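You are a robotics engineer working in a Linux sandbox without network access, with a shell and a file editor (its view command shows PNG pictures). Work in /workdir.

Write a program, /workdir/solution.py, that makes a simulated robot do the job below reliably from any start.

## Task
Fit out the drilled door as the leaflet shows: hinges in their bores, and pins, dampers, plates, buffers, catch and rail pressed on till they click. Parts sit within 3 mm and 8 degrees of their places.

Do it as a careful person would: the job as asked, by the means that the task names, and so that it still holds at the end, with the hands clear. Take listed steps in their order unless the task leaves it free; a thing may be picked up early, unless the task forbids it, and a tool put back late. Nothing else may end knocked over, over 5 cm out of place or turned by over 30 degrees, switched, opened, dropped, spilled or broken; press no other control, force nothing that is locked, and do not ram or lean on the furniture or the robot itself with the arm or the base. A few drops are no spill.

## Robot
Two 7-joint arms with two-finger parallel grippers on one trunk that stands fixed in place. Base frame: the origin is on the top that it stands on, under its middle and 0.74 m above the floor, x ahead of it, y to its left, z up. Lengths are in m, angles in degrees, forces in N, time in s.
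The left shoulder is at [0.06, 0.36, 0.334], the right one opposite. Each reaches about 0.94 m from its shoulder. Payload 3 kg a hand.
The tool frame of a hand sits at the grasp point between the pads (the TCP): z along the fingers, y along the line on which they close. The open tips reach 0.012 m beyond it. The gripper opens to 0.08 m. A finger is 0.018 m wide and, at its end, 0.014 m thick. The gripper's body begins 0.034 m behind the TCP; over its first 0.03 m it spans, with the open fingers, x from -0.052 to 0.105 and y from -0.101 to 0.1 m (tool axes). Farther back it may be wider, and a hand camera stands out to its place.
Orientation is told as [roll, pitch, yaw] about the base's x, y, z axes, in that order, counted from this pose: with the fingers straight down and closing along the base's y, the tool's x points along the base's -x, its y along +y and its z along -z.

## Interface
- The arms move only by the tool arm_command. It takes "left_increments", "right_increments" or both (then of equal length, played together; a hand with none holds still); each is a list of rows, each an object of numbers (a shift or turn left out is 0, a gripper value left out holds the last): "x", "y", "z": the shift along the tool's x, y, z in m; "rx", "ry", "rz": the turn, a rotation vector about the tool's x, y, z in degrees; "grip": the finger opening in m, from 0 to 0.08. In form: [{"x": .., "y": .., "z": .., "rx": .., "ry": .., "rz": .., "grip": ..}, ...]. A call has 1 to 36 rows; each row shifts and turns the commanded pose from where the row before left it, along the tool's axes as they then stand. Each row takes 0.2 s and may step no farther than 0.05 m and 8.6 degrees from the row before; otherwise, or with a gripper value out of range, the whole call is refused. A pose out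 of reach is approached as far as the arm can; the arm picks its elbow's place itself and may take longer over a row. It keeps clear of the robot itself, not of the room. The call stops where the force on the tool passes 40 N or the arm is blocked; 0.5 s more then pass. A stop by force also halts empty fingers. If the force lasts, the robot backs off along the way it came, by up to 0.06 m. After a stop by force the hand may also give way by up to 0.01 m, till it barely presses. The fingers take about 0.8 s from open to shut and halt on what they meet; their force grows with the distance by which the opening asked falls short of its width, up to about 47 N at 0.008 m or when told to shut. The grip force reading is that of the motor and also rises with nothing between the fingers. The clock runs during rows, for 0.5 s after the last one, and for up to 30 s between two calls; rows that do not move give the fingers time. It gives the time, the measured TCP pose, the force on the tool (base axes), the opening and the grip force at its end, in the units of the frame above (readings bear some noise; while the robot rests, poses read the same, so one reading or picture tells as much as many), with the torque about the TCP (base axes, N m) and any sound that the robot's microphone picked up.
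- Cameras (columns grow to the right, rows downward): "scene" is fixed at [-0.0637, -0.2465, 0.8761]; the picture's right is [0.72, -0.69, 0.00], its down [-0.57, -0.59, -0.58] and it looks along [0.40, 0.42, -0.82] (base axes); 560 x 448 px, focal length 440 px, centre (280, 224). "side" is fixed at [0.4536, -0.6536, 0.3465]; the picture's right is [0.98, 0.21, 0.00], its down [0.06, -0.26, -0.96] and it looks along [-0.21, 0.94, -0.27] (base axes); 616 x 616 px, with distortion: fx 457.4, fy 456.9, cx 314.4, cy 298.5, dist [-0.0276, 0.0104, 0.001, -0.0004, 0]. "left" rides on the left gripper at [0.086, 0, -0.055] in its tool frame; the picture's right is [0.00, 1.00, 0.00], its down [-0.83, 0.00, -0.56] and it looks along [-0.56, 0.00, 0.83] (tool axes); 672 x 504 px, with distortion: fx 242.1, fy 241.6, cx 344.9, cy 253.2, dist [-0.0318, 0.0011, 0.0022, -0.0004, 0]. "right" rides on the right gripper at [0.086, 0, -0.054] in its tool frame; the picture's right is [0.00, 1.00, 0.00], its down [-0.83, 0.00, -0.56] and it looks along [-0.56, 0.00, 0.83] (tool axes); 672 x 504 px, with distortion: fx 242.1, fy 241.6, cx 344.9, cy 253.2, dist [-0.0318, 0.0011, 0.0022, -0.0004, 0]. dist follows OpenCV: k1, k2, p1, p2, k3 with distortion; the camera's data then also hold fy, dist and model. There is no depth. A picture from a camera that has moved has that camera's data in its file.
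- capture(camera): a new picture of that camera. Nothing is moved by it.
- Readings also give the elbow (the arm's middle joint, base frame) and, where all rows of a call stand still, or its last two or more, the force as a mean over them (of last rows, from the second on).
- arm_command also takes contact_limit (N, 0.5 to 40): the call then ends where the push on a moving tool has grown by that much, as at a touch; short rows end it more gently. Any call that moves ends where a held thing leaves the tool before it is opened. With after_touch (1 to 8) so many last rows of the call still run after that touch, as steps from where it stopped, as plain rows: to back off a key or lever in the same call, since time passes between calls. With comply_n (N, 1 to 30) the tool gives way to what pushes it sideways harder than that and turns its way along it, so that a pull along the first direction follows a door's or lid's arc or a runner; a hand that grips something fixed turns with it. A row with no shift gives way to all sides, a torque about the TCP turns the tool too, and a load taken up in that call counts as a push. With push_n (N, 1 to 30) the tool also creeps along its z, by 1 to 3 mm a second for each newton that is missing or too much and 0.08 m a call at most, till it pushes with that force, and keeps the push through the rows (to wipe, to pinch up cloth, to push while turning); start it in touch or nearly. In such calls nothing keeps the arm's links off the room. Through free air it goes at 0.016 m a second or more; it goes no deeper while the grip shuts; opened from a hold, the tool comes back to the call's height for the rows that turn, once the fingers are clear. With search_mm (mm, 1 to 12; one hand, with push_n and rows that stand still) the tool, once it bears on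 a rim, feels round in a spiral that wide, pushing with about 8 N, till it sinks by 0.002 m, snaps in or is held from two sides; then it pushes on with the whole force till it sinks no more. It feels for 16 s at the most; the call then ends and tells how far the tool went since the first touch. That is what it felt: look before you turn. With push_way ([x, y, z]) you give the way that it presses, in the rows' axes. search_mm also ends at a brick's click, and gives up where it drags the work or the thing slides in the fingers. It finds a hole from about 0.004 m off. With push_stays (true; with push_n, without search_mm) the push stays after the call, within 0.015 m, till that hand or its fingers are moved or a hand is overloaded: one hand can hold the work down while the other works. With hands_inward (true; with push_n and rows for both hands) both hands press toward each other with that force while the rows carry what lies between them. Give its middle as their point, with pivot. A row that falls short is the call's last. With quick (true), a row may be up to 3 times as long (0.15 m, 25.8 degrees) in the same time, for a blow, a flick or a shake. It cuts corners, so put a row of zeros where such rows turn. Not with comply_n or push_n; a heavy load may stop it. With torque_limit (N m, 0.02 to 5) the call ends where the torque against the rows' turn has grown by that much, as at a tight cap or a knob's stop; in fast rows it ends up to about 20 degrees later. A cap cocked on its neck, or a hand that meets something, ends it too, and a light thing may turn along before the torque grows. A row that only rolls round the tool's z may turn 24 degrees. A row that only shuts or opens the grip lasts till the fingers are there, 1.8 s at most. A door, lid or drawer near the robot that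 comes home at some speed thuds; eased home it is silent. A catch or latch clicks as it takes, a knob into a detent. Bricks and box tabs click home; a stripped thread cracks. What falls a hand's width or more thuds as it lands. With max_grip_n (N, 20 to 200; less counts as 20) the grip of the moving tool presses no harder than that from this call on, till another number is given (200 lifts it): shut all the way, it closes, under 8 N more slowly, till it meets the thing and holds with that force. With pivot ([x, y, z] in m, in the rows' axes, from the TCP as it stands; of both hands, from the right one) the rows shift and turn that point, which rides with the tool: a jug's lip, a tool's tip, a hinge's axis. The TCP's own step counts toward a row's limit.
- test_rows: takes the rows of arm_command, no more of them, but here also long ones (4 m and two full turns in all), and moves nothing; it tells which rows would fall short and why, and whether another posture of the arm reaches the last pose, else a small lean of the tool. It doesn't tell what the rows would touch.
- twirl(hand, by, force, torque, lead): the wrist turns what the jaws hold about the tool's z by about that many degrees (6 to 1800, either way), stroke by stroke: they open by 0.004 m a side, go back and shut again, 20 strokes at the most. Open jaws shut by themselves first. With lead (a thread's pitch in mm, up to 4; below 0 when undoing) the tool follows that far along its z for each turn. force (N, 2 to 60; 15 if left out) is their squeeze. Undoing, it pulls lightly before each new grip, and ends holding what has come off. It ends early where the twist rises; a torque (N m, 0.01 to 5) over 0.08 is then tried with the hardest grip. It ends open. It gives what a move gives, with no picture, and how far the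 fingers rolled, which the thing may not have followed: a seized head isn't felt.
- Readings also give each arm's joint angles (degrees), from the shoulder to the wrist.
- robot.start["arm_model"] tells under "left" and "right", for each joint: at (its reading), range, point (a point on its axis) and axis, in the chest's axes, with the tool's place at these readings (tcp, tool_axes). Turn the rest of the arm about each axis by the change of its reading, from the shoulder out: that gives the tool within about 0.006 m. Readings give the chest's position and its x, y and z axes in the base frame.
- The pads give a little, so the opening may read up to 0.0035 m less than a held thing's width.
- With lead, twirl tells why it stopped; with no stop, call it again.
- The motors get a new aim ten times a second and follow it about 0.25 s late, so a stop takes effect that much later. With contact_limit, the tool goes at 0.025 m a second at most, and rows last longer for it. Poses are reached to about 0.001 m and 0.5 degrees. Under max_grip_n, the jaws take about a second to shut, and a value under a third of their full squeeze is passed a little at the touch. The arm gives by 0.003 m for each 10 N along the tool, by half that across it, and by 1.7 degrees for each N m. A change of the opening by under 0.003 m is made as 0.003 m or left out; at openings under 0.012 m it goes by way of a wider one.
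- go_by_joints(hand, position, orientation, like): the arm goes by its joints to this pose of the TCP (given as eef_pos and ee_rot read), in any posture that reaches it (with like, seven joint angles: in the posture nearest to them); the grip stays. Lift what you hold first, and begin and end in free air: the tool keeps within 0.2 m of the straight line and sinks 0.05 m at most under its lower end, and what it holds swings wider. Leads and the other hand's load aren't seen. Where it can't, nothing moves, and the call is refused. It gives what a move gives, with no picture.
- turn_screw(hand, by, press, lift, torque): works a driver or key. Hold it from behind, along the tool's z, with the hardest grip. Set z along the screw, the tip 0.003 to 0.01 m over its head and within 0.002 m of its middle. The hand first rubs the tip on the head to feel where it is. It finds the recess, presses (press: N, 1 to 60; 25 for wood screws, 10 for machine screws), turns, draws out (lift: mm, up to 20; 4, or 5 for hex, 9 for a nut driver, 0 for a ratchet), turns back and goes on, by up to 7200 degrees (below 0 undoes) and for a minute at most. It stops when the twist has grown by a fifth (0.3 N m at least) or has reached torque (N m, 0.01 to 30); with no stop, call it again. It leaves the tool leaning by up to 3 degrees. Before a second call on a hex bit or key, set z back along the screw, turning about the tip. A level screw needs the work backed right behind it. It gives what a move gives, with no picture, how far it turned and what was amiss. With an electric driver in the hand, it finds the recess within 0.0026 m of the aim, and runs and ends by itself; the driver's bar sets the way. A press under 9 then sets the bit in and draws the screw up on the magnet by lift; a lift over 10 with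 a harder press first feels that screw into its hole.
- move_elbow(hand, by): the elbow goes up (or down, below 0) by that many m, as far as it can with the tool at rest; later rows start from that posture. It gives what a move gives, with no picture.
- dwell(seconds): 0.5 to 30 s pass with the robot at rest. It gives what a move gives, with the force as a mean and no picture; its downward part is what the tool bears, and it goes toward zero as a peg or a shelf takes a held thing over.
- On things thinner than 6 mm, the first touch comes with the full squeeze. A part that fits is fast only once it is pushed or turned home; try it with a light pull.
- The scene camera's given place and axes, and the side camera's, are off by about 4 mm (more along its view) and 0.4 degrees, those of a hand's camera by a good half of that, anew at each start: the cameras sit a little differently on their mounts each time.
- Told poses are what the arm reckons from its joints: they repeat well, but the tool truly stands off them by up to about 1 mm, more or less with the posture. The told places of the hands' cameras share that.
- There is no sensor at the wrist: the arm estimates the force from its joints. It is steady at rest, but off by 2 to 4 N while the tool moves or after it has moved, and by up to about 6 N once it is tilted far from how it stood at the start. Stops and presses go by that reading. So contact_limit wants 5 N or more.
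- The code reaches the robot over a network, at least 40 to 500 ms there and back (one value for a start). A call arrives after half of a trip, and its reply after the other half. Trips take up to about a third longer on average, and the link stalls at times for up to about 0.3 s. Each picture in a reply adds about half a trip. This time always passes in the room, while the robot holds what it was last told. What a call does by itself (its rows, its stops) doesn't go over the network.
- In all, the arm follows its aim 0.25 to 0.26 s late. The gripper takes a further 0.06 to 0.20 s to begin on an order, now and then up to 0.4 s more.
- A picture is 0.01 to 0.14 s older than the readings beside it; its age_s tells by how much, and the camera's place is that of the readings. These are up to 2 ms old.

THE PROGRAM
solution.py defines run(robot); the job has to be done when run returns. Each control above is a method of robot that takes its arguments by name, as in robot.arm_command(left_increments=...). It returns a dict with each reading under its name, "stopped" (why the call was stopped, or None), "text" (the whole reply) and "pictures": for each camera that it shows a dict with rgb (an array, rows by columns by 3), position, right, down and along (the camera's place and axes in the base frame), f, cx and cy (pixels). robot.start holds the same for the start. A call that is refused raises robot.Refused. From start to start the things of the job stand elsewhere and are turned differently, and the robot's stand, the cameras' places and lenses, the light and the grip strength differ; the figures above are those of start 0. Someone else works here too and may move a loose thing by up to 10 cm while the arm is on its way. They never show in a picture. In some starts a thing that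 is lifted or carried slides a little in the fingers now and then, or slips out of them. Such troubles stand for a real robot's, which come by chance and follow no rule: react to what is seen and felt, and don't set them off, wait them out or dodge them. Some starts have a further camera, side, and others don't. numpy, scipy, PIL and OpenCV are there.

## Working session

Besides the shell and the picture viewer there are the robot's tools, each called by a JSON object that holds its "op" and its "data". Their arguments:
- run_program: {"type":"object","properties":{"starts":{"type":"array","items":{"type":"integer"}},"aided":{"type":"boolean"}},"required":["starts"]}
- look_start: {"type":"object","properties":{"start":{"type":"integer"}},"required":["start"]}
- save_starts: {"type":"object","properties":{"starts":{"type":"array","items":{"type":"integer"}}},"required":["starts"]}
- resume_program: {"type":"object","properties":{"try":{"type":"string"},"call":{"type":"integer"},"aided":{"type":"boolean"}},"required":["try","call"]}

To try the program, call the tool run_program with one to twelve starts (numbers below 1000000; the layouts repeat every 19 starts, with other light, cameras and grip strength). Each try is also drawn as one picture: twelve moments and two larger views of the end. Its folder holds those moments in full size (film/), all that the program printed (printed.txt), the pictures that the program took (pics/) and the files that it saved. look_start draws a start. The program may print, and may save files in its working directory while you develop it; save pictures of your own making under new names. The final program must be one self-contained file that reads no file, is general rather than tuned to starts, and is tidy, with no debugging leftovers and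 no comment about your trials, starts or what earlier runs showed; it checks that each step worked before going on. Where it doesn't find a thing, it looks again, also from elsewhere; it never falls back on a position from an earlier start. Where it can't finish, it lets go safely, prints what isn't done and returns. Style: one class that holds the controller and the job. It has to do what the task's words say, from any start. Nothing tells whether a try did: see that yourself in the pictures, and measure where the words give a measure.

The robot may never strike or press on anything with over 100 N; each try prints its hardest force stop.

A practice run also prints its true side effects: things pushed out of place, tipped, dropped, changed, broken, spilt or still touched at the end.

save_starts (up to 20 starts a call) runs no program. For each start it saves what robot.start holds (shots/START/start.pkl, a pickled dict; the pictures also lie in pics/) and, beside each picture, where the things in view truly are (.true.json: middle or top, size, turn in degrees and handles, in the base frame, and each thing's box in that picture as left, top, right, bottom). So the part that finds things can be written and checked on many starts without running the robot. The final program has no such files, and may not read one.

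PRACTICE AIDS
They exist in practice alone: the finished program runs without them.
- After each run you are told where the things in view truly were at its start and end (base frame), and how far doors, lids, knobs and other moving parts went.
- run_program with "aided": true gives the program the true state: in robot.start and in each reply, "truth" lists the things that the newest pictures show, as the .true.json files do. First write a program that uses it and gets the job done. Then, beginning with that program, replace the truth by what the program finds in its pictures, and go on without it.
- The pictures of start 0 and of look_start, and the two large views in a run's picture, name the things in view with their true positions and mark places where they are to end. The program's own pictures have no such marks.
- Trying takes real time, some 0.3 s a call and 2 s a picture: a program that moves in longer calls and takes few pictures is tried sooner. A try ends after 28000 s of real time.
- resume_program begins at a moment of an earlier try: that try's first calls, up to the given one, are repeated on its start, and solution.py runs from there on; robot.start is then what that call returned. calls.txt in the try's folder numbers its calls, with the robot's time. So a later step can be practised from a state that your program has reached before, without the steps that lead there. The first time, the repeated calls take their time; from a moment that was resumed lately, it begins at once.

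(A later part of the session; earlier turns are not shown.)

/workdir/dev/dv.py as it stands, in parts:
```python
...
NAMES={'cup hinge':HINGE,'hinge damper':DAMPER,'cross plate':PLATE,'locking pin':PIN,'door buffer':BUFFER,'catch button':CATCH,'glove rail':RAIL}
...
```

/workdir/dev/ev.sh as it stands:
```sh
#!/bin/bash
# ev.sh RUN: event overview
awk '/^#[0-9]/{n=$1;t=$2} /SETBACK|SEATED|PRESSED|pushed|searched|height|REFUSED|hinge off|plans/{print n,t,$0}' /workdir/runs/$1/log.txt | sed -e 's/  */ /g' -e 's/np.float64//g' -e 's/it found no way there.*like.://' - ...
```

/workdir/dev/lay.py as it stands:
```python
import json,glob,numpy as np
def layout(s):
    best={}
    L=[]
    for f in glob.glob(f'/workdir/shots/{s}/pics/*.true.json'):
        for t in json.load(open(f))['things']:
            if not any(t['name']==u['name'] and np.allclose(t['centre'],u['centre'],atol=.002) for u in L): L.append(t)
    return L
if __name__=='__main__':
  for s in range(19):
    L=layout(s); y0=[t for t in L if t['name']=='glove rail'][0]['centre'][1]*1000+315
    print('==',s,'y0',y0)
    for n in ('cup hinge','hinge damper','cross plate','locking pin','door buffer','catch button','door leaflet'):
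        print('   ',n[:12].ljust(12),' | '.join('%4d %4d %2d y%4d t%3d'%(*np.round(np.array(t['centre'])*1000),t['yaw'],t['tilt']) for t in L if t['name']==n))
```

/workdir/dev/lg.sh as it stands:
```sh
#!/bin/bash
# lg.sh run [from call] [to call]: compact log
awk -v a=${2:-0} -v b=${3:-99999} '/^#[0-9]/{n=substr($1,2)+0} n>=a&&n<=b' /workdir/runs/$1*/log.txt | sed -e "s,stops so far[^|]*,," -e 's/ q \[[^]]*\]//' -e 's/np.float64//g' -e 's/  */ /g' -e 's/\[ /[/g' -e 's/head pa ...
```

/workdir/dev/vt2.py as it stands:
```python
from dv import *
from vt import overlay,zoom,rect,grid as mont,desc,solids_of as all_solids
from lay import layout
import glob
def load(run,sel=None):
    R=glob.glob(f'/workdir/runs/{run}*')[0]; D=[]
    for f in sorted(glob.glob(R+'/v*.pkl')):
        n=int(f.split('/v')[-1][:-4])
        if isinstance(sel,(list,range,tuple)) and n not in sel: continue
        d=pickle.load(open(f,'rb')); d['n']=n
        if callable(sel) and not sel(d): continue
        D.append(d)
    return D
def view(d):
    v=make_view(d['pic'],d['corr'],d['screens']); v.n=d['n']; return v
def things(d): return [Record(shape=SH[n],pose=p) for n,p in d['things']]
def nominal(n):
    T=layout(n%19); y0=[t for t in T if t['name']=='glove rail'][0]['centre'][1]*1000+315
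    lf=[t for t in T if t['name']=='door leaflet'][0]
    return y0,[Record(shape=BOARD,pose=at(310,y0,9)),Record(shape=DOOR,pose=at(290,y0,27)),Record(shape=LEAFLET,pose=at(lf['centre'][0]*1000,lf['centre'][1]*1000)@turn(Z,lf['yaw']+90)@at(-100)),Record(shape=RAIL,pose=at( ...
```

{"op": "run_program", "data": {"starts": [93,112,131,150,169,188,114,117,121,125,128,132], "aided": true}}

```text
start 93: the program ran to its end; ended at 2167 s after 1212 calls; force stops 1, the hardest at 40 N; side effects: none; picture: runs/037_start93/film.png
truly, at the start (base frame, m): cup hinge middle [0.52, 0.372, 0.035], turned -180.0 degrees; cup hinge middle [0.347, 0.378, 0.044], turned 91.0 degrees; hinge damper middle [0.298, 0.519, 0.011], turned -164.0 degrees; cross plate middle [0.236, 0.34, 0.021], turned -90.0 degrees; hinge damper middle [0.219, 0.501, 0.011], turned -151.0 degrees; cross plate middle [0.147, 0.486, 0.01], turned 32.0 degrees; locking pin middle [0.345, -0.109, 0.015], turned 117.0 degrees; locking pin middle [0.206, -0.178, 0.015], turned 38.0 degrees; locking pin middle [0.242, -0.18, 0.015], turned 105.0 degrees; locking pin middle [0.131, -0.189, 0.006], turned 32.0 degrees; door buffer middle [0.346, -0.314, 0.007], turned 165.0 degrees; door buffer middle [0.297, -0.318, 0.007], turned 31.0 degrees; catch button middle [0.231, -0.291, 0.011], turned -132.0 degrees; glove rail middle [0.31, -0.22, 0.04], turned 0.0 degrees; door leaflet middle [0.565, 0.095, 0.133], turned -90.0 degrees; drilled door middle [0.29, 0.095, 0.018], turned -90.0 degrees
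truly, at the end (base frame, m): cup hinge middle [0.38, 0.203, 0.05], turned -90.0 degrees; cup hinge middle [0.38, -0.006, 0.05], turned -89.0 degrees; hinge damper middle [0.383, 0.203, 0.048], turned -91.0 degrees; cross plate middle [0.392, 0.203, 0.071], turned -90.0 degrees; hinge damper middle [0.382, -0.006, 0.048], turned -90.0 degrees; cross plate middle [0.39, -0.006, 0.071], turned -90.0 degrees; locking pin middle [0.373, 0.227, 0.029], turned -113.0 degrees; locking pin middle [0.373, 0.017, 0.028], turned -49.0 degrees; locking pin middle [0.374, -0.031, 0.028], turned 71.0 degrees; locking pin middle [0.373, 0.179, 0.029], turned 160.0 degrees; door buffer middle [0.201, 0.252, 0.028], turned 114.0 degrees; catch button middle [0.204, 0.097, 0.026], turned 146.0 degrees; glove rail middle [0.267, 0.098, 0.042], turned -90.0 degrees; chopstick middle [0.176, -0.67, 0.002], turned -90.0 degrees; chopstick middle [0.16, -0.67, 0.002], turned -90.0 degrees; spoon middle [0.12, -0.669, 0.003], turned -90.0 degrees
Trying again: the hinge has slipped away
Trying again: no free way for the right arm
Trying again: the catch has slipped away
Trying again: the rail has slipped away
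The door is fitted out.

start 112: the program ran to its end; ended at 1712 s after 1037 calls; force stops 2, the hardest at 40 N; side effects: none; picture: runs/037_start112/film.png
truly, at the start (base frame, m): cup hinge middle [0.52, 0.372, 0.035], turned -180.0 degrees; cup hinge middle [0.347, 0.378, 0.044], turned 91.0 degrees; hinge damper middle [0.298, 0.519, 0.011], turned -164.0 degrees; cross plate middle [0.236, 0.34, 0.021], turned -90.0 degrees; hinge damper middle [0.219, 0.501, 0.011], turned -151.0 degrees; cross plate middle [0.147, 0.486, 0.01], turned 32.0 degrees; locking pin middle [0.345, -0.109, 0.015], turned 117.0 degrees; locking pin middle [0.206, -0.178, 0.015], turned 38.0 degrees; locking pin middle [0.242, -0.18, 0.015], turned 105.0 degrees; locking pin middle [0.131, -0.189, 0.006], turned 32.0 degrees; door buffer middle [0.346, -0.314, 0.007], turned 165.0 degrees; door buffer middle [0.297, -0.318, 0.007], turned 31.0 degrees; catch button middle [0.231, -0.291, 0.011], turned -132.0 degrees; glove rail middle [0.31, -0.22, 0.04], turned 0.0 degrees; door leaflet middle [0.565, 0.095, 0.133], turned -90.0 degrees
truly, at the end (base frame, m): cup hinge middle [0.379, -0.009, 0.05], turned -90.0 degrees; cup hinge middle [0.38, 0.201, 0.05], turned -90.0 degrees; hinge damper middle [0.382, 0.201, 0.048], turned -90.0 degrees; cross plate middle [0.391, 0.201, 0.071], turned -89.0 degrees; locking pin middle [0.372, -0.033, 0.029], turned 62.0 degrees; locking pin middle [0.372, 0.177, 0.029], turned 123.0 degrees; locking pin middle [0.372, 0.015, 0.028], turned -64.0 degrees; locking pin middle [0.372, 0.225, 0.029], turned 56.0 degrees; door buffer middle [0.201, 0.251, 0.028], turned 94.0 degrees; door buffer middle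 [0.2, -0.059, 0.028], turned -78.0 degrees; catch button middle [0.203, 0.096, 0.026], turned -132.0 degrees; glove rail middle [0.266, 0.096, 0.042], turned -90.0 degrees; chopstick middle [0.176, -0.67, 0.002], turned -90.0 degrees; chopstick middle [0.16, -0.67, 0.002], turned -90.0 degrees; spoon middle [0.12, -0.669, 0.003], turned -90.0 degrees
Trying again: no free way for the left arm
The door is fitted out.

start 131: the program ran to its end; ended at 1974 s after 1110 calls; force stops 1, the hardest at 40 N; side effects: none; picture: runs/037_start131/film.png
truly, at the start (base frame, m): cup hinge middle [0.52, 0.372, 0.035], turned -180.0 degrees; cup hinge middle [0.347, 0.378, 0.044], turned 91.0 degrees; hinge damper middle [0.298, 0.519, 0.011], turned -164.0 degrees; cross plate middle [0.236, 0.34, 0.021], turned -90.0 degrees; hinge damper middle [0.219, 0.501, 0.011], turned -151.0 degrees; cross plate middle [0.147, 0.486, 0.01], turned 32.0 degrees; locking pin middle [0.345, -0.109, 0.015], turned 117.0 degrees; locking pin middle [0.206, -0.178, 0.015], turned 38.0 degrees; locking pin middle [0.242, -0.18, 0.015], turned 105.0 degrees; locking pin middle [0.131, -0.189, 0.006], turned 32.0 degrees; door buffer middle [0.346, -0.314, 0.007], turned 165.0 degrees; door buffer middle [0.297, -0.318, 0.007], turned 31.0 degrees; catch button middle [0.231, -0.291, 0.011], turned -132.0 degrees; glove rail middle [0.31, -0.22, 0.04], turned 0.0 degrees; door leaflet middle [0.565, 0.095, 0.133], turned -90.0 degrees; drilled door middle [0.29, 0.095, 0.018], turned -90.0 degrees
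truly, at the end (base frame, m): cup hinge middle [0.38, 0.201, 0.05], turned -89.0 degrees; cup hinge middle [0.38, -0.009, 0.05], turned -90.0 degrees; hinge damper middle [0.382, 0.202, 0.048], turned -89.0 degrees; cross plate middle [0.391, -0.009, 0.071], turned -90.0 degrees; hinge damper middle [0.383, -0.008, 0.048], turned -91.0 degrees; cross plate middle [0.391, 0.202, 0.071], turned -89.0 degrees; locking pin middle [0.373, -0.033, 0.028], turned 34.0 degrees; locking pin middle [0.373, 0.015, 0.028], turned -84.0 degrees; locking pin middle [0.373, 0.177, 0.028], turned 75.0 degrees; locking pin middle [0.373, 0.225, 0.028], turned 49.0 degrees; door buffer middle [0.201, 0.251, 0.028], turned 59.0 degrees; door buffer middle [0.202, -0.059, 0.028], turned -31.0 degrees; catch button middle [0.204, 0.096, 0.026], turned 153.0 degrees; glove rail middle [0.267, 0.096, 0.042], turned -90.0 degrees; chopstick middle [0.176, -0.67, 0.002], turned -90.0 degrees; chopstick middle [0.16, -0.67, 0.002], turned -90.0 degrees
Trying again: the hinge has slipped away
Trying again: the plate has slid in the fingers
Trying again: the plate cannot be fitted as it is held
Trying again: the hands cannot meet
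Trying again: the hands cannot meet
Trying again: the plate cannot be fitted as it is held
Trying again: the buffer has slipped away
The door is fitted out.

start 150: the program ran to its end; ended at 1954 s after 1141 calls; force stops 1, the hardest at 42 N; side effects: none; picture: runs/037_start150/film.png
truly, at the start (base frame, m): cup hinge middle [0.52, 0.372, 0.035], turned -180.0 degrees; cup hinge middle [0.347, 0.378, 0.044], turned 91.0 degrees; hinge damper middle [0.298, 0.519, 0.011], turned -164.0 degrees; cross plate middle [0.236, 0.34, 0.021], turned -90.0 degrees; hinge damper middle [0.219, 0.501, 0.011], turned -151.0 degrees; cross plate middle [0.147, 0.486, 0.01], turned 32.0 degrees; locking pin middle [0.345, -0.109, 0.015], turned 117.0 degrees; locking pin middle [0.206, -0.178, 0.015], turned 38.0 degrees; locking pin middle [0.242, -0.18, 0.015], turned 105.0 degrees; locking pin middle [0.131, -0.189, 0.006], turned 32.0 degrees; door buffer middle [0.346, -0.314, 0.007], turned 165.0 degrees; door buffer middle [0.297, -0.318, 0.007], turned 31.0 degrees; catch button middle [0.231, -0.291, 0.011], turned -132.0 degrees; glove rail middle [0.31, -0.22, 0.04], turned 0.0 degrees; door leaflet middle [0.565, 0.095, 0.133], turned -90.0 degrees; drilled door middle [0.29, 0.095, 0.018], turned -90.0 degrees
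truly, at the end (base frame, m): cup hinge middle [0.378, -0.011, 0.05], turned -90.0 degrees; cup hinge middle [0.378, 0.199, 0.05], turned -90.0 degrees; hinge damper middle [0.381, 0.199, 0.048], turned -90.0 degrees; cross plate middle [0.389, 0.199, 0.071], turned -88.0 degrees; hinge damper middle [0.381, -0.011, 0.048], turned -90.0 degrees; cross plate middle [0.389, -0.011, 0.071], turned -91.0 degrees; locking pin middle [0.372, 0.013, 0.028], turned -84.0 degrees; locking pin middle [0.372, -0.035, 0.028], turned 86.0 degrees; locking pin middle [0.372, 0.175, 0.028], turned -162.0 degrees; door buffer middle [0.2, -0.061, 0.028], turned -104.0 degrees; door buffer middle [0.2, 0.249, 0.028], turned 67.0 degrees; catch button middle [0.202, 0.094, 0.026], turned 63.0 degrees; glove rail middle [0.265, 0.094, 0.042], turned -90.0 degrees; chopstick middle [0.176, -0.67, 0.002], turned -90.0 degrees; chopstick middle [0.16, -0.67, 0.002], turned -90.0 degrees; spoon middle [0.12, -0.669, 0.003], turned -90.0 degrees
Trying again: no free way for the left arm
Trying again: the damper has slipped away
Trying again: the plate does not go in
Trying again: the plate does not click
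The door is fitted out.

start 169: the program ran to its end; ended at 1918 s after 1162 calls; force stops 5, the hardest at 42 N; side effects: none; picture: runs/037_start169/film.png
truly, at the start (base frame, m): cup hinge middle [0.52, 0.372, 0.035], turned -180.0 degrees; cup hinge middle [0.347, 0.378, 0.044], turned 91.0 degrees; hinge damper middle [0.298, 0.519, 0.011], turned -164.0 degrees; cross plate middle [0.236, 0.34, 0.021], turned -90.0 degrees; hinge damper middle [0.219, 0.501, 0.011], turned -151.0 degrees; cross plate middle [0.147, 0.486, 0.01], turned 32.0 degrees; locking pin middle [0.345, -0.109, 0.015], turned 117.0 degrees; locking pin middle [0.206, -0.178, 0.015], turned 38.0 degrees; locking pin middle [0.131, -0.189, 0.006], turned 32.0 degrees; door buffer middle [0.346, -0.314, 0.007], turned 165.0 degrees; door buffer middle [0.297, -0.318, 0.007], turned 31.0 degrees; catch button middle [0.231, -0.291, 0.011], turned -132.0 degrees; glove rail middle [0.31, -0.22, 0.04], turned 0.0 degrees; door leaflet middle [0.565, 0.095, 0.133], turned -90.0 degrees; drilled door middle [0.29, 0.095, 0.018], turned -90.0 degrees; green kit board middle [0.31, 0.095, 0.013], turned -90.0 degrees
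truly, at the end (base frame, m): cup hinge middle [0.379, -0.009, 0.05], turned -90.0 degrees; cup hinge middle [0.379, 0.202, 0.05], turned -89.0 degrees; hinge damper middle [0.381, 0.202, 0.048], turned -89.0 degrees; cross plate middle [0.39, -0.009, 0.071], turned -90.0 degrees; hinge damper middle [0.382, -0.009, 0.048], turned -90.0 degrees; cross plate middle [0.389, 0.202, 0.071], turned -89.0 degrees; locking pin middle [0.372, 0.015, 0.028], turned -47.0 degrees; locking pin middle [0.372, -0.033, 0.028], turned 67.0 degrees; locking pin middle [0.372, 0.177, 0.028], turned 170.0 degrees; catch button middle [0.203, 0.096, 0.026], turned -178.0 degrees; glove rail middle [0.266, 0.096, 0.042], turned -90.0 degrees; chopstick middle [0.176, -0.67, 0.002], turned -90.0 degrees; chopstick middle [0.16, -0.67, 0.002], turned -90.0 degrees; spoon middle [0.12, -0.669, 0.003], turned -90.0 degrees
truly, parts that move: brown pizza box right front ear turns from 90 (shut) to 0 (open) degrees: -0 at the start, -0 to -0 on the way, -0 at the end
Trying again: no place to look from
Trying again: the pin does not click
Trying again: the buffer does not click
Trying again: the buffer does not click
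Trying again: no free way for the right arm
The door is fitted out.

start 188: the program ran to its end; ended at 2588 s after 1217 calls; force stops 3, the hardest at 42 N; side effects: none; picture: runs/037_start188/film.png
truly, at the start (base frame, m): cup hinge middle [0.52, 0.372, 0.035], turned -180.0 degrees; cup hinge middle [0.347, 0.378, 0.044], turned 91.0 degrees; hinge damper middle [0.298, 0.519, 0.011], turned -164.0 degrees; cross plate middle [0.236, 0.34, 0.021], turned -90.0 degrees; hinge damper middle [0.219, 0.501, 0.011], turned -151.0 degrees; cross plate middle [0.147, 0.486, 0.01], turned 32.0 degrees; locking pin middle [0.345, -0.109, 0.015], turned 117.0 degrees; locking pin middle [0.206, -0.178, 0.015], turned 38.0 degrees; locking pin middle [0.242, -0.18, 0.015], turned 105.0 degrees; locking pin middle [0.131, -0.189, 0.006], turned 32.0 degrees; door buffer middle [0.346, -0.314, 0.007], turned 165.0 degrees; door buffer middle [0.297, -0.318, 0.007], turned 31.0 degrees; catch button middle [0.231, -0.291, 0.011], turned -132.0 degrees; glove rail middle [0.31, -0.22, 0.04], turned 0.0 degrees; door leaflet middle [0.565, 0.095, 0.133], turned -90.0 degrees
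truly, at the end (base frame, m): cup hinge middle [0.381, -0.007, 0.05], turned -90.0 degrees; cup hinge middle [0.38, 0.202, 0.05], turned -89.0 degrees; hinge damper middle [0.382, 0.203, 0.048], turned -90.0 degrees; cross plate middle [0.39, 0.203, 0.071], turned -89.0 degrees; hinge damper middle [0.383, -0.007, 0.048], turned -90.0 degrees; cross plate middle [0.392, -0.007, 0.071], turned -91.0 degrees; locking pin middle [0.374, -0.031, 0.029], turned 92.0 degrees; locking pin middle [0.374, 0.017, 0.029], turned 1.0 degrees; locking pin middle [0.373, 0.179, 0.028], turned -147.0 degrees; door buffer middle [0.203, -0.058, 0.028], turned 75.0 degrees; door buffer middle [0.201, 0.252, 0.028], turned 99.0 degrees; catch button middle [0.204, 0.097, 0.026], turned 63.0 degrees; glove rail middle [0.267, 0.097, 0.042], turned -90.0 degrees; chopstick middle [0.176, -0.67, 0.002], turned -90.0 degrees; chopstick middle [0.16, -0.67, 0.002], turned -90.0 degrees; spoon middle [0.12, -0.669, 0.003], turned -90.0 degrees
truly, parts that move: brown pizza box right front ear turns from 90 (shut) to 0 (open) degrees: -0 at the start, -0 to -0 on the way, -0 at the end
Trying again: the pin is not seen between the fingers
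Trying again: the pin does not click
Trying again: no free way for the right arm
Trying again: the plate does not click
The door is fitted out.

start 114: the program ran to its end; ended at 1567 s after 911 calls; force stops 0; side effects: none; picture: runs/037_start114/film.png
truly, at the start (base frame, m): cup hinge middle [0.205, 0.635, 0.016], turned 27.0 degrees; cup hinge middle [0.325, 0.445, 0.044], turned -90.0 degrees; hinge damper middle [0.451, 0.583, 0.018], turned -39.0 degrees; cross plate middle [0.236, 0.44, 0.021], turned -90.0 degrees; hinge damper middle [0.433, 0.322, 0.02], turned 163.0 degrees; cross plate middle [0.13, 0.549, 0.01], turned 106.0 degrees; locking pin middle [0.231, -0.09, 0.015], turned 60.0 degrees; locking pin middle [0.34, -0.014, 0.015], turned 76.0 degrees; locking pin middle [0.287, -0.045, 0.024], turned -90.0 degrees; locking pin middle [0.295, -0.093, 0.015], turned 136.0 degrees; door buffer middle [0.307, -0.149, 0.016], turned 79.0 degrees; door buffer middle [0.492, -0.085, 0.007], turned -121.0 degrees; catch button middle [0.271, -0.171, 0.02], turned -100.0 degrees; glove rail middle [0.31, -0.12, 0.04], turned 0.0 degrees; door leaflet middle [0.565, 0.195, 0.133], turned -90.0 degrees
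truly, at the end (base frame, m): cup hinge middle [0.379, 0.09, 0.05], turned -89.0 degrees; cup hinge middle [0.378, 0.3, 0.05], turned -89.0 degrees; hinge damper middle [0.381, 0.3, 0.048], turned -89.0 degrees; cross plate middle [0.389, 0.301, 0.071], turned -91.0 degrees; hinge damper middle [0.381, 0.09, 0.048], turned -89.0 degrees; cross plate middle [0.39, 0.091, 0.071], turned -89.0 degrees; locking pin middle [0.372, 0.276, 0.028], turned 81.0 degrees; locking pin middle [0.372, 0.324, 0.028], turned -102.0 degrees; locking pin middle [0.372, 0.114, 0.028], turned -45.0 degrees; locking pin middle [0.372, 0.066, 0.028], turned 70.0 degrees; door buffer middle [0.201, 0.04, 0.028], turned 127.0 degrees; door buffer middle [0.2, 0.35, 0.028], turned -164.0 degrees; catch button middle [0.202, 0.195, 0.026], turned 140.0 degrees; glove rail middle [0.265, 0.195, 0.042], turned -90.0 degrees; chopstick middle [0.176, -0.57, 0.002], turned -90.0 degrees; chopstick middle [0.16, -0.57, 0.002], turned -90.0 degrees
Trying again: the hinge has been moved
Trying again: the hinge is not where it was
Trying again: the door has been moved
The door is fitted out.

start 117: the program ran to its end; ended at 1676 s after 985 calls; force stops 1, the hardest at 43 N; side effects: none; picture: runs/037_start117/film.png
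truly, at the start (base frame, m): cup hinge middle [0.305, 0.364, 0.035], turned 69.0 degrees; cup hinge middle [0.325, 0.145, 0.044], turned -90.0 degrees; hinge damper middle [0.503, 0.346, 0.011], turned -67.0 degrees; cross plate middle [0.236, 0.14, 0.021], turned -90.0 degrees; hinge damper middle [0.411, 0.218, 0.02], turned 32.0 degrees; cross plate middle [0.221, 0.245, 0.021], turned -166.0 degrees; locking pin middle [0.352, -0.313, 0.015], turned -83.0 degrees; locking pin middle [0.321, -0.378, 0.015], turned -115.0 degrees; locking pin middle [0.207, -0.381, 0.015], turned 157.0 degrees; locking pin middle [0.333, -0.345, 0.024], turned -90.0 degrees; door buffer middle [0.487, -0.368, 0.007], turned -150.0 degrees; door buffer middle [0.289, -0.518, 0.01], turned 19.0 degrees; catch button middle [0.367, -0.494, 0.011], turned 9.0 degrees; glove rail middle [0.31, -0.42, 0.04], turned 0.0 degrees; door leaflet middle [0.581, -0.099, 0.133], turned -91.0 degrees; drilled door middle [0.29, -0.105, 0.018], turned -90.0 degrees
truly, at the end (base frame, m): cup hinge middle [0.38, -0.21, 0.05], turned -89.0 degrees; cup hinge middle [0.379, 0.001, 0.05], turned -89.0 degrees; hinge damper middle [0.383, -0.21, 0.048], turned -88.0 degrees; cross plate middle [0.39, 0.001, 0.071], turned -89.0 degrees; hinge damper middle [0.382, 0.001, 0.048], turned -89.0 degrees; cross plate middle [0.391, -0.209, 0.071], turned -89.0 degrees; locking pin middle [0.372, 0.025, 0.028], turned -90.0 degrees; locking pin middle [0.373, -0.185, 0.028], turned -84.0 degrees; locking pin middle [0.374, -0.233, 0.028], turned -127.0 degrees; locking pin middle [0.372, -0.023, 0.028], turned 76.0 degrees; door buffer middle [0.2, 0.05, 0.028], turned 128.0 degrees; door buffer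 middle [0.202, -0.26, 0.028], turned 118.0 degrees; catch button middle [0.203, -0.105, 0.026], turned 116.0 degrees; glove rail middle [0.266, -0.105, 0.042], turned 90.0 degrees
Trying again: the pin has slipped away
Trying again: the damper has been moved
Trying again: the damper is not where it was
Trying again: the plate has slipped away
Trying again: the plate does not click
The door is fitted out.

start 121: the program ran to its end; ended at 1535 s after 902 calls; force stops 0; side effects: none; picture: runs/037_start121/film.png
truly, at the start (base frame, m): cup hinge middle [0.404, 0.327, 0.044], turned 18.0 degrees; cup hinge middle [0.325, 0.295, 0.044], turned -90.0 degrees; hinge damper middle [0.243, 0.498, 0.011], turned -132.0 degrees; cross plate middle [0.236, 0.29, 0.021], turned -90.0 degrees; hinge damper middle [0.462, 0.422, 0.02], turned -67.0 degrees; cross plate middle [0.278, 0.361, 0.021], turned -23.0 degrees; locking pin middle [0.195, -0.195, 0.024], turned -90.0 degrees; locking pin middle [0.223, -0.236, 0.015], turned 18.0 degrees; locking pin middle [0.258, -0.243, 0.015], turned 80.0 degrees; locking pin middle [0.352, -0.169, 0.015], turned -7.0 degrees; door buffer middle [0.35, -0.313, 0.016], turned 38.0 degrees; door buffer middle [0.487, -0.211, 0.007], turned -129.0 degrees; catch button middle [0.398, -0.312, 0.02], turned -179.0 degrees; glove rail middle [0.31, -0.27, 0.04], turned 0.0 degrees; door leaflet middle [0.576, 0.057, 0.133], turned -89.0 degrees; drilled door middle [0.29, 0.045, 0.018], turned -90.0 degrees
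truly, at the end (base frame, m): cup hinge middle [0.379, 0.15, 0.05], turned -90.0 degrees; cup hinge middle [0.379, -0.059, 0.05], turned -91.0 degrees; hinge damper middle [0.381, -0.059, 0.048], turned -91.0 degrees; cross plate middle [0.389, -0.06, 0.071], turned -91.0 degrees; hinge damper middle [0.381, 0.15, 0.048], turned -90.0 degrees; cross plate middle [0.39, 0.15, 0.071], turned -89.0 degrees; locking pin middle [0.372, 0.127, 0.028], turned 69.0 degrees; locking pin middle [0.372, -0.035, 0.028], turned -75.0 degrees; locking pin middle [0.372, -0.083, 0.028], turned 72.0 degrees; door buffer middle [0.201, -0.11, 0.028], turned 56.0 degrees; door buffer middle [0.2, 0.2, 0.028], turned -26.0 degrees; catch button middle [0.202, 0.045, 0.026], turned 167.0 degrees; glove rail middle [0.265, 0.045, 0.042], turned -90.0 degrees; chopstick middle [0.176, -0.72, 0.002], turned -90.0 degrees; chopstick middle [0.16, -0.72, 0.002], turned -90.0 degrees
Trying again: no free way for the left arm
Trying again: no free way for the left arm
Trying again: the plate has slid in the fingers
Trying again: the plate cannot be fitted as it is held
Trying again: the hands cannot meet
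Trying again: the hands cannot meet
Trying again: the plate cannot be fitted as it is held
Trying again: the plate is not where it was
Trying again: no free way for the right arm
The door is fitted out.

start 125: the program ran to its end; ended at 1571 s after 942 calls; force stops 2, the hardest at 42 N; side effects: none; picture: runs/037_start125/film.png
truly, at the start (base frame, m): cup hinge middle [0.39, 0.564, 0.044], turned -12.0 degrees; cup hinge middle [0.325, 0.445, 0.044], turned -90.0 degrees; hinge damper middle [0.325, 0.598, 0.011], turned 173.0 degrees; cross plate middle [0.222, 0.482, 0.021], turned 107.0 degrees; hinge damper middle [0.127, 0.534, 0.011], turned -100.0 degrees; cross plate middle [0.229, 0.573, 0.021], turned 50.0 degrees; locking pin middle [0.195, -0.045, 0.024], turned -90.0 degrees; locking pin middle [0.164, -0.088, 0.015], turned 64.0 degrees; locking pin middle [0.287, -0.045, 0.024], turned -90.0 degrees; locking pin middle [0.271, -0.088, 0.015], turned 65.0 degrees; door buffer middle [0.271, -0.165, 0.016], turned 172.0 degrees; door buffer middle [0.449, -0.075, 0.016], turned 85.0 degrees; catch button middle [0.156, -0.178, 0.02], turned -30.0 degrees; glove rail middle [0.31, -0.12, 0.04], turned 0.0 degrees; door leaflet middle [0.565, 0.195, 0.133], turned -90.0 degrees; drilled door middle [0.29, 0.195, 0.018], turned -90.0 degrees
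truly, at the end (base frame, m): cup hinge middle [0.379, 0.089, 0.05], turned -90.0 degrees; cup hinge middle [0.379, 0.3, 0.05], turned -91.0 degrees; hinge damper middle [0.382, 0.089, 0.048], turned -91.0 degrees; cross plate middle [0.39, 0.3, 0.071], turned -91.0 degrees; hinge damper middle [0.382, 0.3, 0.048], turned -91.0 degrees; cross plate middle [0.39, 0.089, 0.071], turned -90.0 degrees; locking pin middle [0.373, 0.323, 0.028], turned -63.0 degrees; locking pin middle [0.372, 0.065, 0.028], turned 38.0 degrees; locking pin middle [0.372, 0.275, 0.028], turned 105.0 degrees; locking pin middle [0.372, 0.113, 0.028], turned -101.0 degrees; door buffer middle [0.201, 0.349, 0.028], turned 132.0 degrees; door buffer middle [0.201, 0.039, 0.028], turned 82.0 degrees; catch button middle [0.203, 0.194, 0.026], turned -150.0 degrees; glove rail middle [0.266, 0.194, 0.042], turned -90.0 degrees; chopstick middle [0.176, -0.57, 0.002], turned -90.0 degrees; chopstick middle [0.16, -0.57, 0.002], turned -90.0 degrees
Trying again: the pin has slipped away
Trying again: no place to look from
Trying again: no place to look from
Trying again: the buffer has slipped away
Trying again: the buffer does not click
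The door is fitted out.

start 128: the program ran to its end; ended at 1900 s after 1012 calls; force stops 2, the hardest at 41 N; side effects: none; picture: runs/037_start128/film.png
truly, at the start (base frame, m): cup hinge middle [0.298, 0.512, 0.016], turned 60.0 degrees; cup hinge middle [0.34, 0.35, 0.044], turned -116.0 degrees; hinge damper middle [0.287, 0.423, 0.02], turned 66.0 degrees; cross plate middle [0.236, 0.34, 0.021], turned -90.0 degrees; hinge damper middle [0.274, 0.487, 0.016], turned -157.0 degrees; cross plate middle [0.461, 0.378, 0.021], turned -87.0 degrees; locking pin middle [0.273, -0.174, 0.015], turned -9.0 degrees; locking pin middle [0.302, -0.174, 0.015], turned 150.0 degrees; locking pin middle [0.24, -0.184, 0.015], turned 126.0 degrees; locking pin middle [0.33, -0.17, 0.015], turned 93.0 degrees; door buffer middle [0.443, -0.118, 0.016], turned -154.0 degrees; door buffer middle [0.343, -0.262, 0.016], turned -171.0 degrees; catch button middle [0.2, -0.281, 0.02], turned 34.0 degrees; glove rail middle [0.31, -0.22, 0.04], turned 0.0 degrees; door leaflet middle [0.573, 0.072, 0.133], turned -88.0 degrees; green kit board middle [0.31, 0.095, 0.013], turned -90.0 degrees
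truly, at the end (base frame, m): cup hinge middle [0.38, -0.008, 0.05], turned -90.0 degrees; cup hinge middle [0.379, 0.203, 0.05], turned -90.0 degrees; hinge damper middle [0.382, 0.203, 0.048], turned -89.0 degrees; cross plate middle [0.39, 0.203, 0.071], turned -90.0 degrees; hinge damper middle [0.382, -0.008, 0.048], turned -90.0 degrees; cross plate middle [0.391, -0.008, 0.071], turned -90.0 degrees; locking pin middle [0.373, 0.178, 0.028], turned 73.0 degrees; locking pin middle [0.373, 0.016, 0.028], turned -108.0 degrees; locking pin middle [0.373, 0.226, 0.028], turned -68.0 degrees; locking pin middle [0.373, -0.032, 0.028], turned 39.0 degrees; door buffer middle [0.201, 0.252, 0.028], turned 107.0 degrees; door buffer middle [0.202, -0.058, 0.028], turned -117.0 degrees; catch button middle [0.204, 0.097, 0.026], turned -86.0 degrees; glove rail middle [0.267, 0.097, 0.042], turned -90.0 degrees; chopstick middle [0.176, -0.67, 0.002], turned -90.0 degrees; chopstick middle [0.16, -0.67, 0.002], turned -90.0 degrees
Trying again: the pin does not click
Trying again: no free way for the right arm
Trying again: no place to look from
Trying again: the damper has been moved
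Trying again: the damper is not where it was
Trying again: no plate within reach
The door is fitted out.

start 132: the program ran to its end; ended at 1716 s after 1005 calls; force stops 0; side effects: none; picture: runs/037_start132/film.png
truly, at the start (base frame, m): cup hinge middle [0.511, 0.43, 0.035], turned 27.0 degrees; cup hinge middle [0.336, 0.374, 0.044], turned 82.0 degrees; hinge damper middle [0.311, 0.487, 0.016], turned -170.0 degrees; cross plate middle [0.236, 0.34, 0.021], turned -90.0 degrees; hinge damper middle [0.349, 0.537, 0.011], turned 80.0 degrees; cross plate middle [0.209, 0.432, 0.021], turned -52.0 degrees; locking pin middle [0.187, -0.175, 0.015], turned -164.0 degrees; locking pin middle [0.226, -0.182, 0.015], turned 164.0 degrees; locking pin middle [0.259, -0.191, 0.015], turned -140.0 degrees; locking pin middle [0.336, -0.17, 0.015], turned 118.0 degrees; door buffer middle [0.281, -0.286, 0.016], turned -31.0 degrees; door buffer middle [0.329, -0.296, 0.007], turned -86.0 degrees; catch button middle [0.429, -0.239, 0.02], turned -27.0 degrees; glove rail middle [0.31, -0.22, 0.04], turned 0.0 degrees; door leaflet middle [0.577, 0.104, 0.133], turned -89.0 degrees; drilled door middle [0.29, 0.095, 0.018], turned -90.0 degrees
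truly, at the end (base frame, m): cup hinge middle [0.377, -0.012, 0.05], turned -90.0 degrees; cup hinge middle [0.378, 0.198, 0.05], turned -90.0 degrees; hinge damper middle [0.38, -0.012, 0.048], turned -90.0 degrees; cross plate middle [0.388, 0.198, 0.071], turned -88.0 degrees; hinge damper middle [0.38, 0.198, 0.048], turned -90.0 degrees; cross plate middle [0.388, -0.012, 0.071], turned -90.0 degrees; locking pin middle [0.371, 0.013, 0.028], turned -121.0 degrees; locking pin middle [0.371, 0.175, 0.028], turned 53.0 degrees; locking pin middle [0.372, 0.223, 0.028], turned -126.0 degrees; locking pin middle [0.37, -0.035, 0.028], turned 84.0 degrees; door buffer middle [0.199, -0.061, 0.028], turned 90.0 degrees; door buffer middle [0.2, 0.249, 0.028], turned 133.0 degrees; catch button middle [0.201, 0.094, 0.026], turned 64.0 degrees; glove rail middle [0.264, 0.094, 0.042], turned 90.0 degrees; chopstick middle [0.176, -0.67, 0.002], turned -90.0 degrees; chopstick middle [0.16, -0.67, 0.002], turned -90.0 degrees
Trying again: the hinge has slipped away
Trying again: the pin has slipped away
Trying again: no free way for the left arm
Trying again: the rail has slipped away
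Trying again: no free way for the right arm
The door is fitted out.
```

```bash
cd /workdir/dev; for s in 169 188 125 128; do echo == $s; W=150 ./ev.sh 037_start$s | grep -B2 -A3 "does not click" | cut -c1-170; done; cat > x38.py <<'E'
from vt2 import *
import sys
# last seen truth of every seat
for R in sorted(glob.glob('/workdir/runs/%s_*'%sys.argv[1])):
    run=R.split('/')[-1]; n=len(glob.glob(R+'/v*.pkl')); last={}
    for f in sorted(glob.glob(R+'/v*.pkl'))[-110:]:
        d=pickle.load(open(f,'rb')); door=[p for k,p in d['things'] if k=='door']
        for t in d['truth'] or ():
            for i,(form,pose) in enumerate(SEATS):
                if NAMES.get(t['name']) is form and door:
                    e=np.array(t['centre'])*1000-put(door[0]@pose,form.middle)
                    if norm(e[:2])<8: last[i]=(round(t['centre'][2]*1000),t['tilt'])
    print(run,' '.join('%s%s/%s'%(SEATS[i][0].name[0],*last.get(i,('?','?'))) for i in range(len(SEATS))))
E
python3 x38.py 037
```

```text
== 169
 height 10.43 of 12.3; pushed 4.63 [0. 0.8] 0;#409 t694 SEATED pin False
#419 t708 PRESSED pin 4.55 0 False
#430 t726 SETBACK the pin does not click
#441 t742 PRESSED pin 0.17 1 False
 plan pin; plan pin; height 9.64 of 12.3; pushed -0.07 [ 0.6 -1.5] 1;#529 t886 SEATED pin True
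 plan damper; height 1.72 of 48; pushed 0.52 [0.3 0.2] 1;#567 t945 SEATED damper True
--
 plan buffer; plan buffer; height 0.99 of 9.1; pushed 0.71 [0.2 0.8] 0;#908 t1508 SEATED buffer False
#918 t1521 PRESSED buffer 2.27 0 False
#928 t1542 SETBACK the buffer does not click
#941 t1563 PRESSED buffer 2.66 0 False
#949 t1573 SETBACK the buffer does not click
#962 t1595 PRESSED buffer 2.58 0 False
 plan buffer; plan buffer; height 1.22 of 9.1; pushed -0.17 [ 0.6 -0.4] 1;#1066 t1768 SEATED buffer True
 plan catch;#1095 t1816 #- go_by_joints REFUSED [29.17, 5.752, 15.714, 146.41, 120.18, 15.435, -153.195]}
== 188
 height 6.81 of 12.3; pushed 4.49 [0.3 1.1] 0;#260 t586 SEATED pin False
#271 t606 PRESSED pin 4.2 0 False
#282 t631 SETBACK the pin does not click
#296 t661 PRESSED pin 0.93 1 False
 plan pin; plan pin; height 8.36 of 12.3; pushed -0.72 [ 0.6 -0.3] 1;#376 t829 SEATED pin True
 plan pin; plan pin; height 13.24 of 12.3; searched 4.1 [-2.6 -2.4]; pushed -0.38 [-2.1 -2.8] 1;#471 t1034 SEATED pin True
--
 plan plate; plan plate; height 10.39 of 26; pushed -2.01 [ 2.3 -0.2] 0;#827 t1788 SEATED plate False
#840 t1812 PRESSED plate -0.25 0 False
#852 t1836 SETBACK the plate does not click
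 plan plate; height 2.24 of 26; pushed -0.05 [ 1.9 -0.2] 1;#906 t1953 SEATED plate True
 plan buffer; plan buffer; height 7.31 of 9.1; pushed -0.49 [ 0.4 -0. ] 0;#1005 t2164 SEATED buffer False
#1016 t2182 PRESSED buffer 0.13 1 False
== 125
 plan buffer; plan buffer; height 8.65 of 9.1; searched 1.95 [ 2.3 -5.1]; pushed 1.45 [ 2.2 -6. ] 0;#795 t1346 SEATED buffer False
#805 t1359 PRESSED buffer 3.91 0 False
#816 t1376 SETBACK the buffer does not click
 plan buffer; height 1.29 of 9.1; pushed -0.11 [ 0.2 -0.6] 1;#869 t1458 SEATED buffer True
 plan catch; height 13.16 of 12; searched 0.97 [ 0.5 -2.7]; pushed 0.97 [ 0.5 -2.7] 1;#904 t1511 SEATED catch True
 plan rail; height -0.51 of 11; pushed -2.11 [-0.9 0.3] 1;#937 t1564 SEATED rail True
== 128
 plan pin; plan pin; height 11.57 of 12.3; pushed 6.15 [0.2 1.4] 0;#244 t489 SEATED pin False
#256 t511 PRESSED pin 5.41 0 False
#267 t532 SETBACK the pin does not click
#285 t568 PRESSED pin 1.21 1 False
 plan pin; plan pin; height 5.4 of 12.3; pushed -0.26 [ 0.3 -0.6] 1;#370 t720 SEATED pin True
 plan pin; plan pin; height 9.8 of 12.3; pushed 0.8 [-0.2 0.3] 1;#457 t879 SEATED pin True
037_start112 h50/3 h50/2 p29/0 p29/0 p28/2 p29/0 d48/3 d48/2 p71/3 p71/2 b28/0 b28/0 c26/0 r42/0
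037_start114 h50/1 h50/2 p28/0 p28/0 p28/1 p28/0 d48/1 d48/2 p71/1 p71/2 b28/0 b28/0 c26/0 r42/0
037_start117 h50/1 h50/2 p28/0 p28/0 p28/0 p28/1 d48/1 d48/2 p71/1 p71/2 b28/0 b28/0 c26/0 r42/0
037_start121 h50/2 h50/1 p28/0 p28/1 p28/1 p28/0 d48/2 d48/1 p71/2 p71/1 b28/0 b28/0 c26/0 r42/0
037_start125 h50/1 h50/1 p28/0 p28/0 p28/0 p28/0 d48/1 d48/1 p71/1 p71/1 b28/0 b28/0 c26/0 r42/0
037_start128 h50/1 h50/1 p28/0 p28/0 p28/1 p28/1 d48/1 d48/1 p71/1 p71/1 b28/0 b28/0 c26/0 r42/0
037_start131 h50/2 h50/2 p28/0 p28/0 p28/0 p28/0 d48/2 d48/2 p71/2 p71/2 b28/0 b28/0 c26/0 r42/0
037_start132 h50/1 h50/2 p28/1 p28/0 p28/1 p28/1 d48/1 d48/2 p71/1 p71/2 b28/0 b28/0 c26/0 r42/0
037_start150 h50/1 h50/2 p28/0 p28/0 p28/1 p28/0 d48/1 d48/2 p71/1 p71/2 b28/0 b28/0 c26/0 r42/0
037_start169 h50/1 h50/1 p28/0 p28/0 p28/0 p28/0 d48/1 d48/1 p71/1 p71/1 b29/0 b28/0 c26/0 r42/0
037_start188 h50/1 h50/3 p28/0 p28/0 p29/0 p29/0 d48/1 d48/3 p71/1 p71/3 b28/0 b28/0 c26/0 r43/0
037_start93 h50/3 h50/1 p29/0 p29/0 p28/0 p28/0 d48/3 d48/1 p71/3 p71/1 b28/0 b28/0 c26/0 r42/0
```

```bash
cd /workdir/dev; W=210 ./lg.sh 037_start169 893 963 | grep -v "J err\|CHECK\|close_views"
```

```text
 view 163 fill_seats/insert/hold_over/sight_load
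 load buffer 1 [47.4 27.8 5.3] [-0.5 1.8 -1. ] -24 [0.3 -1.1 0.1] [-1.5 -0.5 0. ]
 TRUTH buffer [200. 249. 101.] yaw 166.0 tilt 2 mine-true [-0.5 1.7 -0.2] my tilt 1 yaw -165
#900 t1496 R [-13.3 -0.1 47.3] x4 -> [199.5 248.7 66.4] [-0.3 16.8 -75. ] F [-0.1 -0.3 2.8] gap 12.9 
 view 164 fill_seats/insert/hold_over/sight_door
 refit door [-0.3 -0.5 -1.4] [-0. 0. -0.5] 277.36 305.58
 refit buffer [0.1 0.2 -0.3] [-0.1 -0.1 -0. ] 42.26 84.65
 TRUTH buffer [199. 250. 52.] yaw 166.0 tilt 1 mine-true [-0.1 1.1 -0.4] my tilt 0 yaw -165
#902 t1497 R [-2.9 1.3 9.9] x1 -> [201. 249.4 56. ] [-0.1 17.3 -75.4] F [0.2 -2.4 1.7] gap 12.9 
#903 t1498 R [-0.2 -0.4 -0.2] x1 -> [201.1 249.2 56.1] [-0.1 17.3 -75.4] F [0.2 -2.2 1.9] gap 12.9 
#904 t1500 R [-4.8 -0.4 15.3] x9 {cl: 8} -> [200.7 249.4 43. ] [0. 17.4 -75.3] F [0.2 -2. 8.5] gap 12.9 
 height 0.99 of 9.1
#905 t1502 R [0. 0. 0.] x8 {'push_n': 26, 'push_way': [-0.3, -0.0, 0.95]} -> [200.8 249.5 42.7] [0.1 17.6 -75.2] F [-1. -8.3 24.8] gap 12.9 
#906 t1504 R [-0.8 -0.4 -0.3] x8 {'push_n': 26, 'push_way': [-0.3, -0.0, 0.95]} -> [200.8 249.6 42.7] [0.1 17.8 -75.2] F [-1. -5.6 25.9] gap 12.9 
 pushed 0.71 [0.2 0.8] 0
#907 t1506 R [0 0 0] x1 [20.4] -> [200.8 249.6 43. ] [0.2 17.8 -75.1] F [-0.1 -1.2 1.9] gap 20.1 
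#908 t1508 R [0. 0. -35.] x3 -> [203.1 238.3 64.9] [0. 17.3 -75.1] F [0.4 -1. 0.3] gap 20.1 
 view 165 fill_seats/insert/sight_door
 refit door [-0.1 0.2 0.3] [-0. 0. -0.1] 270.66 304.57
 TRUTH buffer [200. 251. 29.] yaw 167.0 tilt 0 mine-true [0.2 1. -1.5] my tilt 0 yaw -90
 SEATED buffer False
#910 t1510 R [0 0 0] x1 [0.0] -> [203.2 238.2 64.7] [0. 17.3 -75.2] F [0. -1.1 0.6] gap 0.0 
#911 t1510 R [21.2 0.6 -5.7] x2 -> [198.8 256.1 76.7] [-0.1 19.8 -75.7] F [-0.4 0.7 0.7] gap 0.0 
 view 166 fill_seats/press/sight_door
 refit door [-0.4 0. -0. ] [-0. 0. 0.] 295.51 321.49
#913 t1511 R [-3.6 -0.1 10.5] x1 -> [198.4 256.5 66.5] [0.1 20.3 -75.6] F [0.2 -1.9 0.9] gap 0.0 
#914 t1514 R [-7.5 0.2 19.5] x11 {cl: 7} -> [199.2 256.7 54. ] [0.1 20.3 -75.2] F [-1.4 -1.3 3.3] gap 0.0 | row 9 (right hand): TOUCH
#915 t1516 R [0. 0. 0.] x8 {'push_n': 18, 'push_way': [-0.35, -0.0, 0.94]} -> [198.9 257.4 53.7] [0.2 20.5 -75.1] F [-1.8 -3.3 17.1] gap 0.0 
#916 t1518 R [0. 0. 0.] x8 {'push_n': 30, 'push_way': [-0.35, -0.0, 0.94]} -> [198.8 257.8 53.2] [0.4 20.7 -75. ] F [-0.6 -4.6 31.6] gap 0.0 
#917 t1520 R [-2.8 -0.1 7.5] x8 -> [198.3 258.3 53.9] [0.5 20.6 -74.8] F [-0.4 -0.2 5. ] gap 0.0 | row 7 (right hand): the force on the tool passed its limit at 42 N (the readings are from after the stop); the 
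#918 t1521 R [10.6 0.2 -28.1] x3 -> [199.1 257.4 83. ] [0.5 20.7 -74.9] F [-0.5 -0.4 1. ] gap 0.0 
 PRESSED buffer 2.27 0 False
#919 t1522 R [11.3 0.3 -29.9] x3 -> [199. 257.4 114.8] [0.5 20.7 -74.9] F [-0.6 -0.7 1.6] gap 0.0 
#920 t1524 R [0 0 0] x1 [80.0] -> [199. 257.4 114.7] [0.5 20.7 -74.9] F [-0.5 -0.9 1.5] gap 80.1 
 inspect buffer buffer 56.46 1.0 [200.5 252.1 28.9]
 SETBACK the buffer does not click
#930 t1548 R [0 0 0] x1 [0.0] -> [229.2 223.6 123.1] [-18.3 -20.1 -118.1] F [0.6 0.4 -0.7] gap 0.0 
#933 t1552 R [-10.2 0.2 27.6] x2 -> [199. 256.6 76.6] [-0.1 20. -75.2] F [-0.7 -0.8 2.4] gap 0.0 
 view 170 fill_seats/press/sight_door
 refit door [0.3 0.2 -0.3] [-0. -0.1 0. ] 295.11 316.59
#935 t1553 R [-4.1 -0.1 10.7] x1 -> [198.8 256. 65.4] [-0.1 20.1 -75.6] F [-1.5 -1. 1.2] gap 0.0 
#936 t1554 R [0.2 0.2 0.4] x1 -> [198.8 256. 65.5] [-0.1 20.1 -75.7] F [-2.3 -1.3 1.7] gap 0.0 
#937 t1556 R [-6.7 0.2 19.2] x11 {cl: 7} -> [199.3 256.8 54. ] [-0.1 20. -75.2] F [0. -0.8 2. ] gap 0.0 | row 10 (right hand): TOUCH
#938 t1558 R [0. 0. 0.] x8 {'push_n': 18, 'push_way': [-0.34, 0.0, 0.94]} -> [199. 257.8 53.4] [0.2 20.4 -75.1] F [-1.5 -2. 17. ] gap 0.0 
#939 t1560 R [0. 0. 0.] x8 {'push_n': 30, 'push_way': [-0.35, -0.0, 0.94]} -> [198.9 258.4 52.8] [0.3 20.5 -75.1] F [-2.5 -5.7 29.6] gap 0.0 
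#940 t1562 R [-2.8 -0. 7.5] x8 -> [198.8 259.3 53.8] [0.3 20.6 -75. ] F [-0.6 -1.2 5.1] gap 0.0 | row 6 (right hand): the force on the tool passed its limit at 42 N (the readings are from after the stop); the c
#941 t1563 R [10.6 0.1 -28.1] x2 -> [198.6 258.2 82.8] [0.4 20.6 -75. ] F [-0.7 -0.4 2.3] gap 0.0 
 PRESSED buffer 2.66 0 False
#942 t1564 R [11.3 0.2 -30.1] x3 -> [199.4 257.9 114.6] [0.3 20.6 -75. ] F [-0.7 -0.8 1.4] gap 0.0 
#943 t1566 R [0 0 0] x1 [80.0] -> [198.6 259. 114.5] [0.3 20.5 -75. ] F [-0.2 0.1 0.8] gap 80.1 
 inspect buffer buffer 53.79 1.0 [200.5 252.1 28.8]
 SETBACK the buffer does not click
#951 t1578 R [0 0 0] x1 [0.0] -> [200.3 214.5 118.1] [11.9 -23. 128.6] F [-1.7 -1.7 0.7] gap 0.0 
#954 t1583 R [-10.9 0.4 28.2] x3 -> [198.8 256.1 75.5] [-0.4 19.9 -75.5] F [-1.4 -0.5 2.6] gap 0.0 
 view 174 fill_seats/press/sight_door
 refit door [-0.2 -0. 0.2] [-0. 0. -0.] 294.45 312.64
#956 t1584 R [-3.2 0.1 9.7] x1 -> [199.2 256.1 66.2] [-0.1 20.5 -75.4] F [-1.9 -0.2 2.1] gap 0.0 
#957 t1585 R [0.1 -0.3 1. ] x1 -> [198.6 256.8 65.4] [0.2 19.9 -75.7] F [-0.9 -1.1 1.2] gap 0.0 
#958 t1588 R [-7.2 0.1 18.7] x11 {cl: 7} -> [199. 256.5 54.2] [0.2 19.8 -75.3] F [-1.3 -0.9 3.7] gap 0.0 | row 9 (right hand): TOUCH
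#959 t1590 R [0. 0. 0.] x8 {'push_n': 18, 'push_way': [-0.34, -0.0, 0.94]} -> [199.5 257.2 53.7] [0.4 20. -75.2] F [-1.8 -3.4 19.2] gap 0.0 
#960 t1592 R [0. 0. 0.] x8 {'push_n': 30, 'push_way': [-0.34, -0.01, 0.94]} -> [198.8 257.7 53. ] [0.6 20.2 -75.1] F [-2.2 -4.6 29.4] gap 0.0 
#961 t1594 R [-2.8 -0.1 7.5] x9 -> [198.7 258.3 53.9] [0.6 20.3 -75. ] F [-0.7 0. 4. ] gap 0.3 | row 7 (right hand): the force on the tool passed its limit at 40 N (the readings are from after the stop); the co
#962 t1595 R [10.4 0.3 -28.1] x3 -> [198.4 257.4 82.6] [0.7 20.3 -75. ] F [-1.1 -1.3 1. ] gap 0.0 
 PRESSED buffer 2.58 0 False
#963 t1596 R [11.2 0.4 -30.4] x3 -> [199. 257.3 115.3] [0.7 20.3 -75. ] F [-0.2 0.1 0.7] gap 0.0 
```

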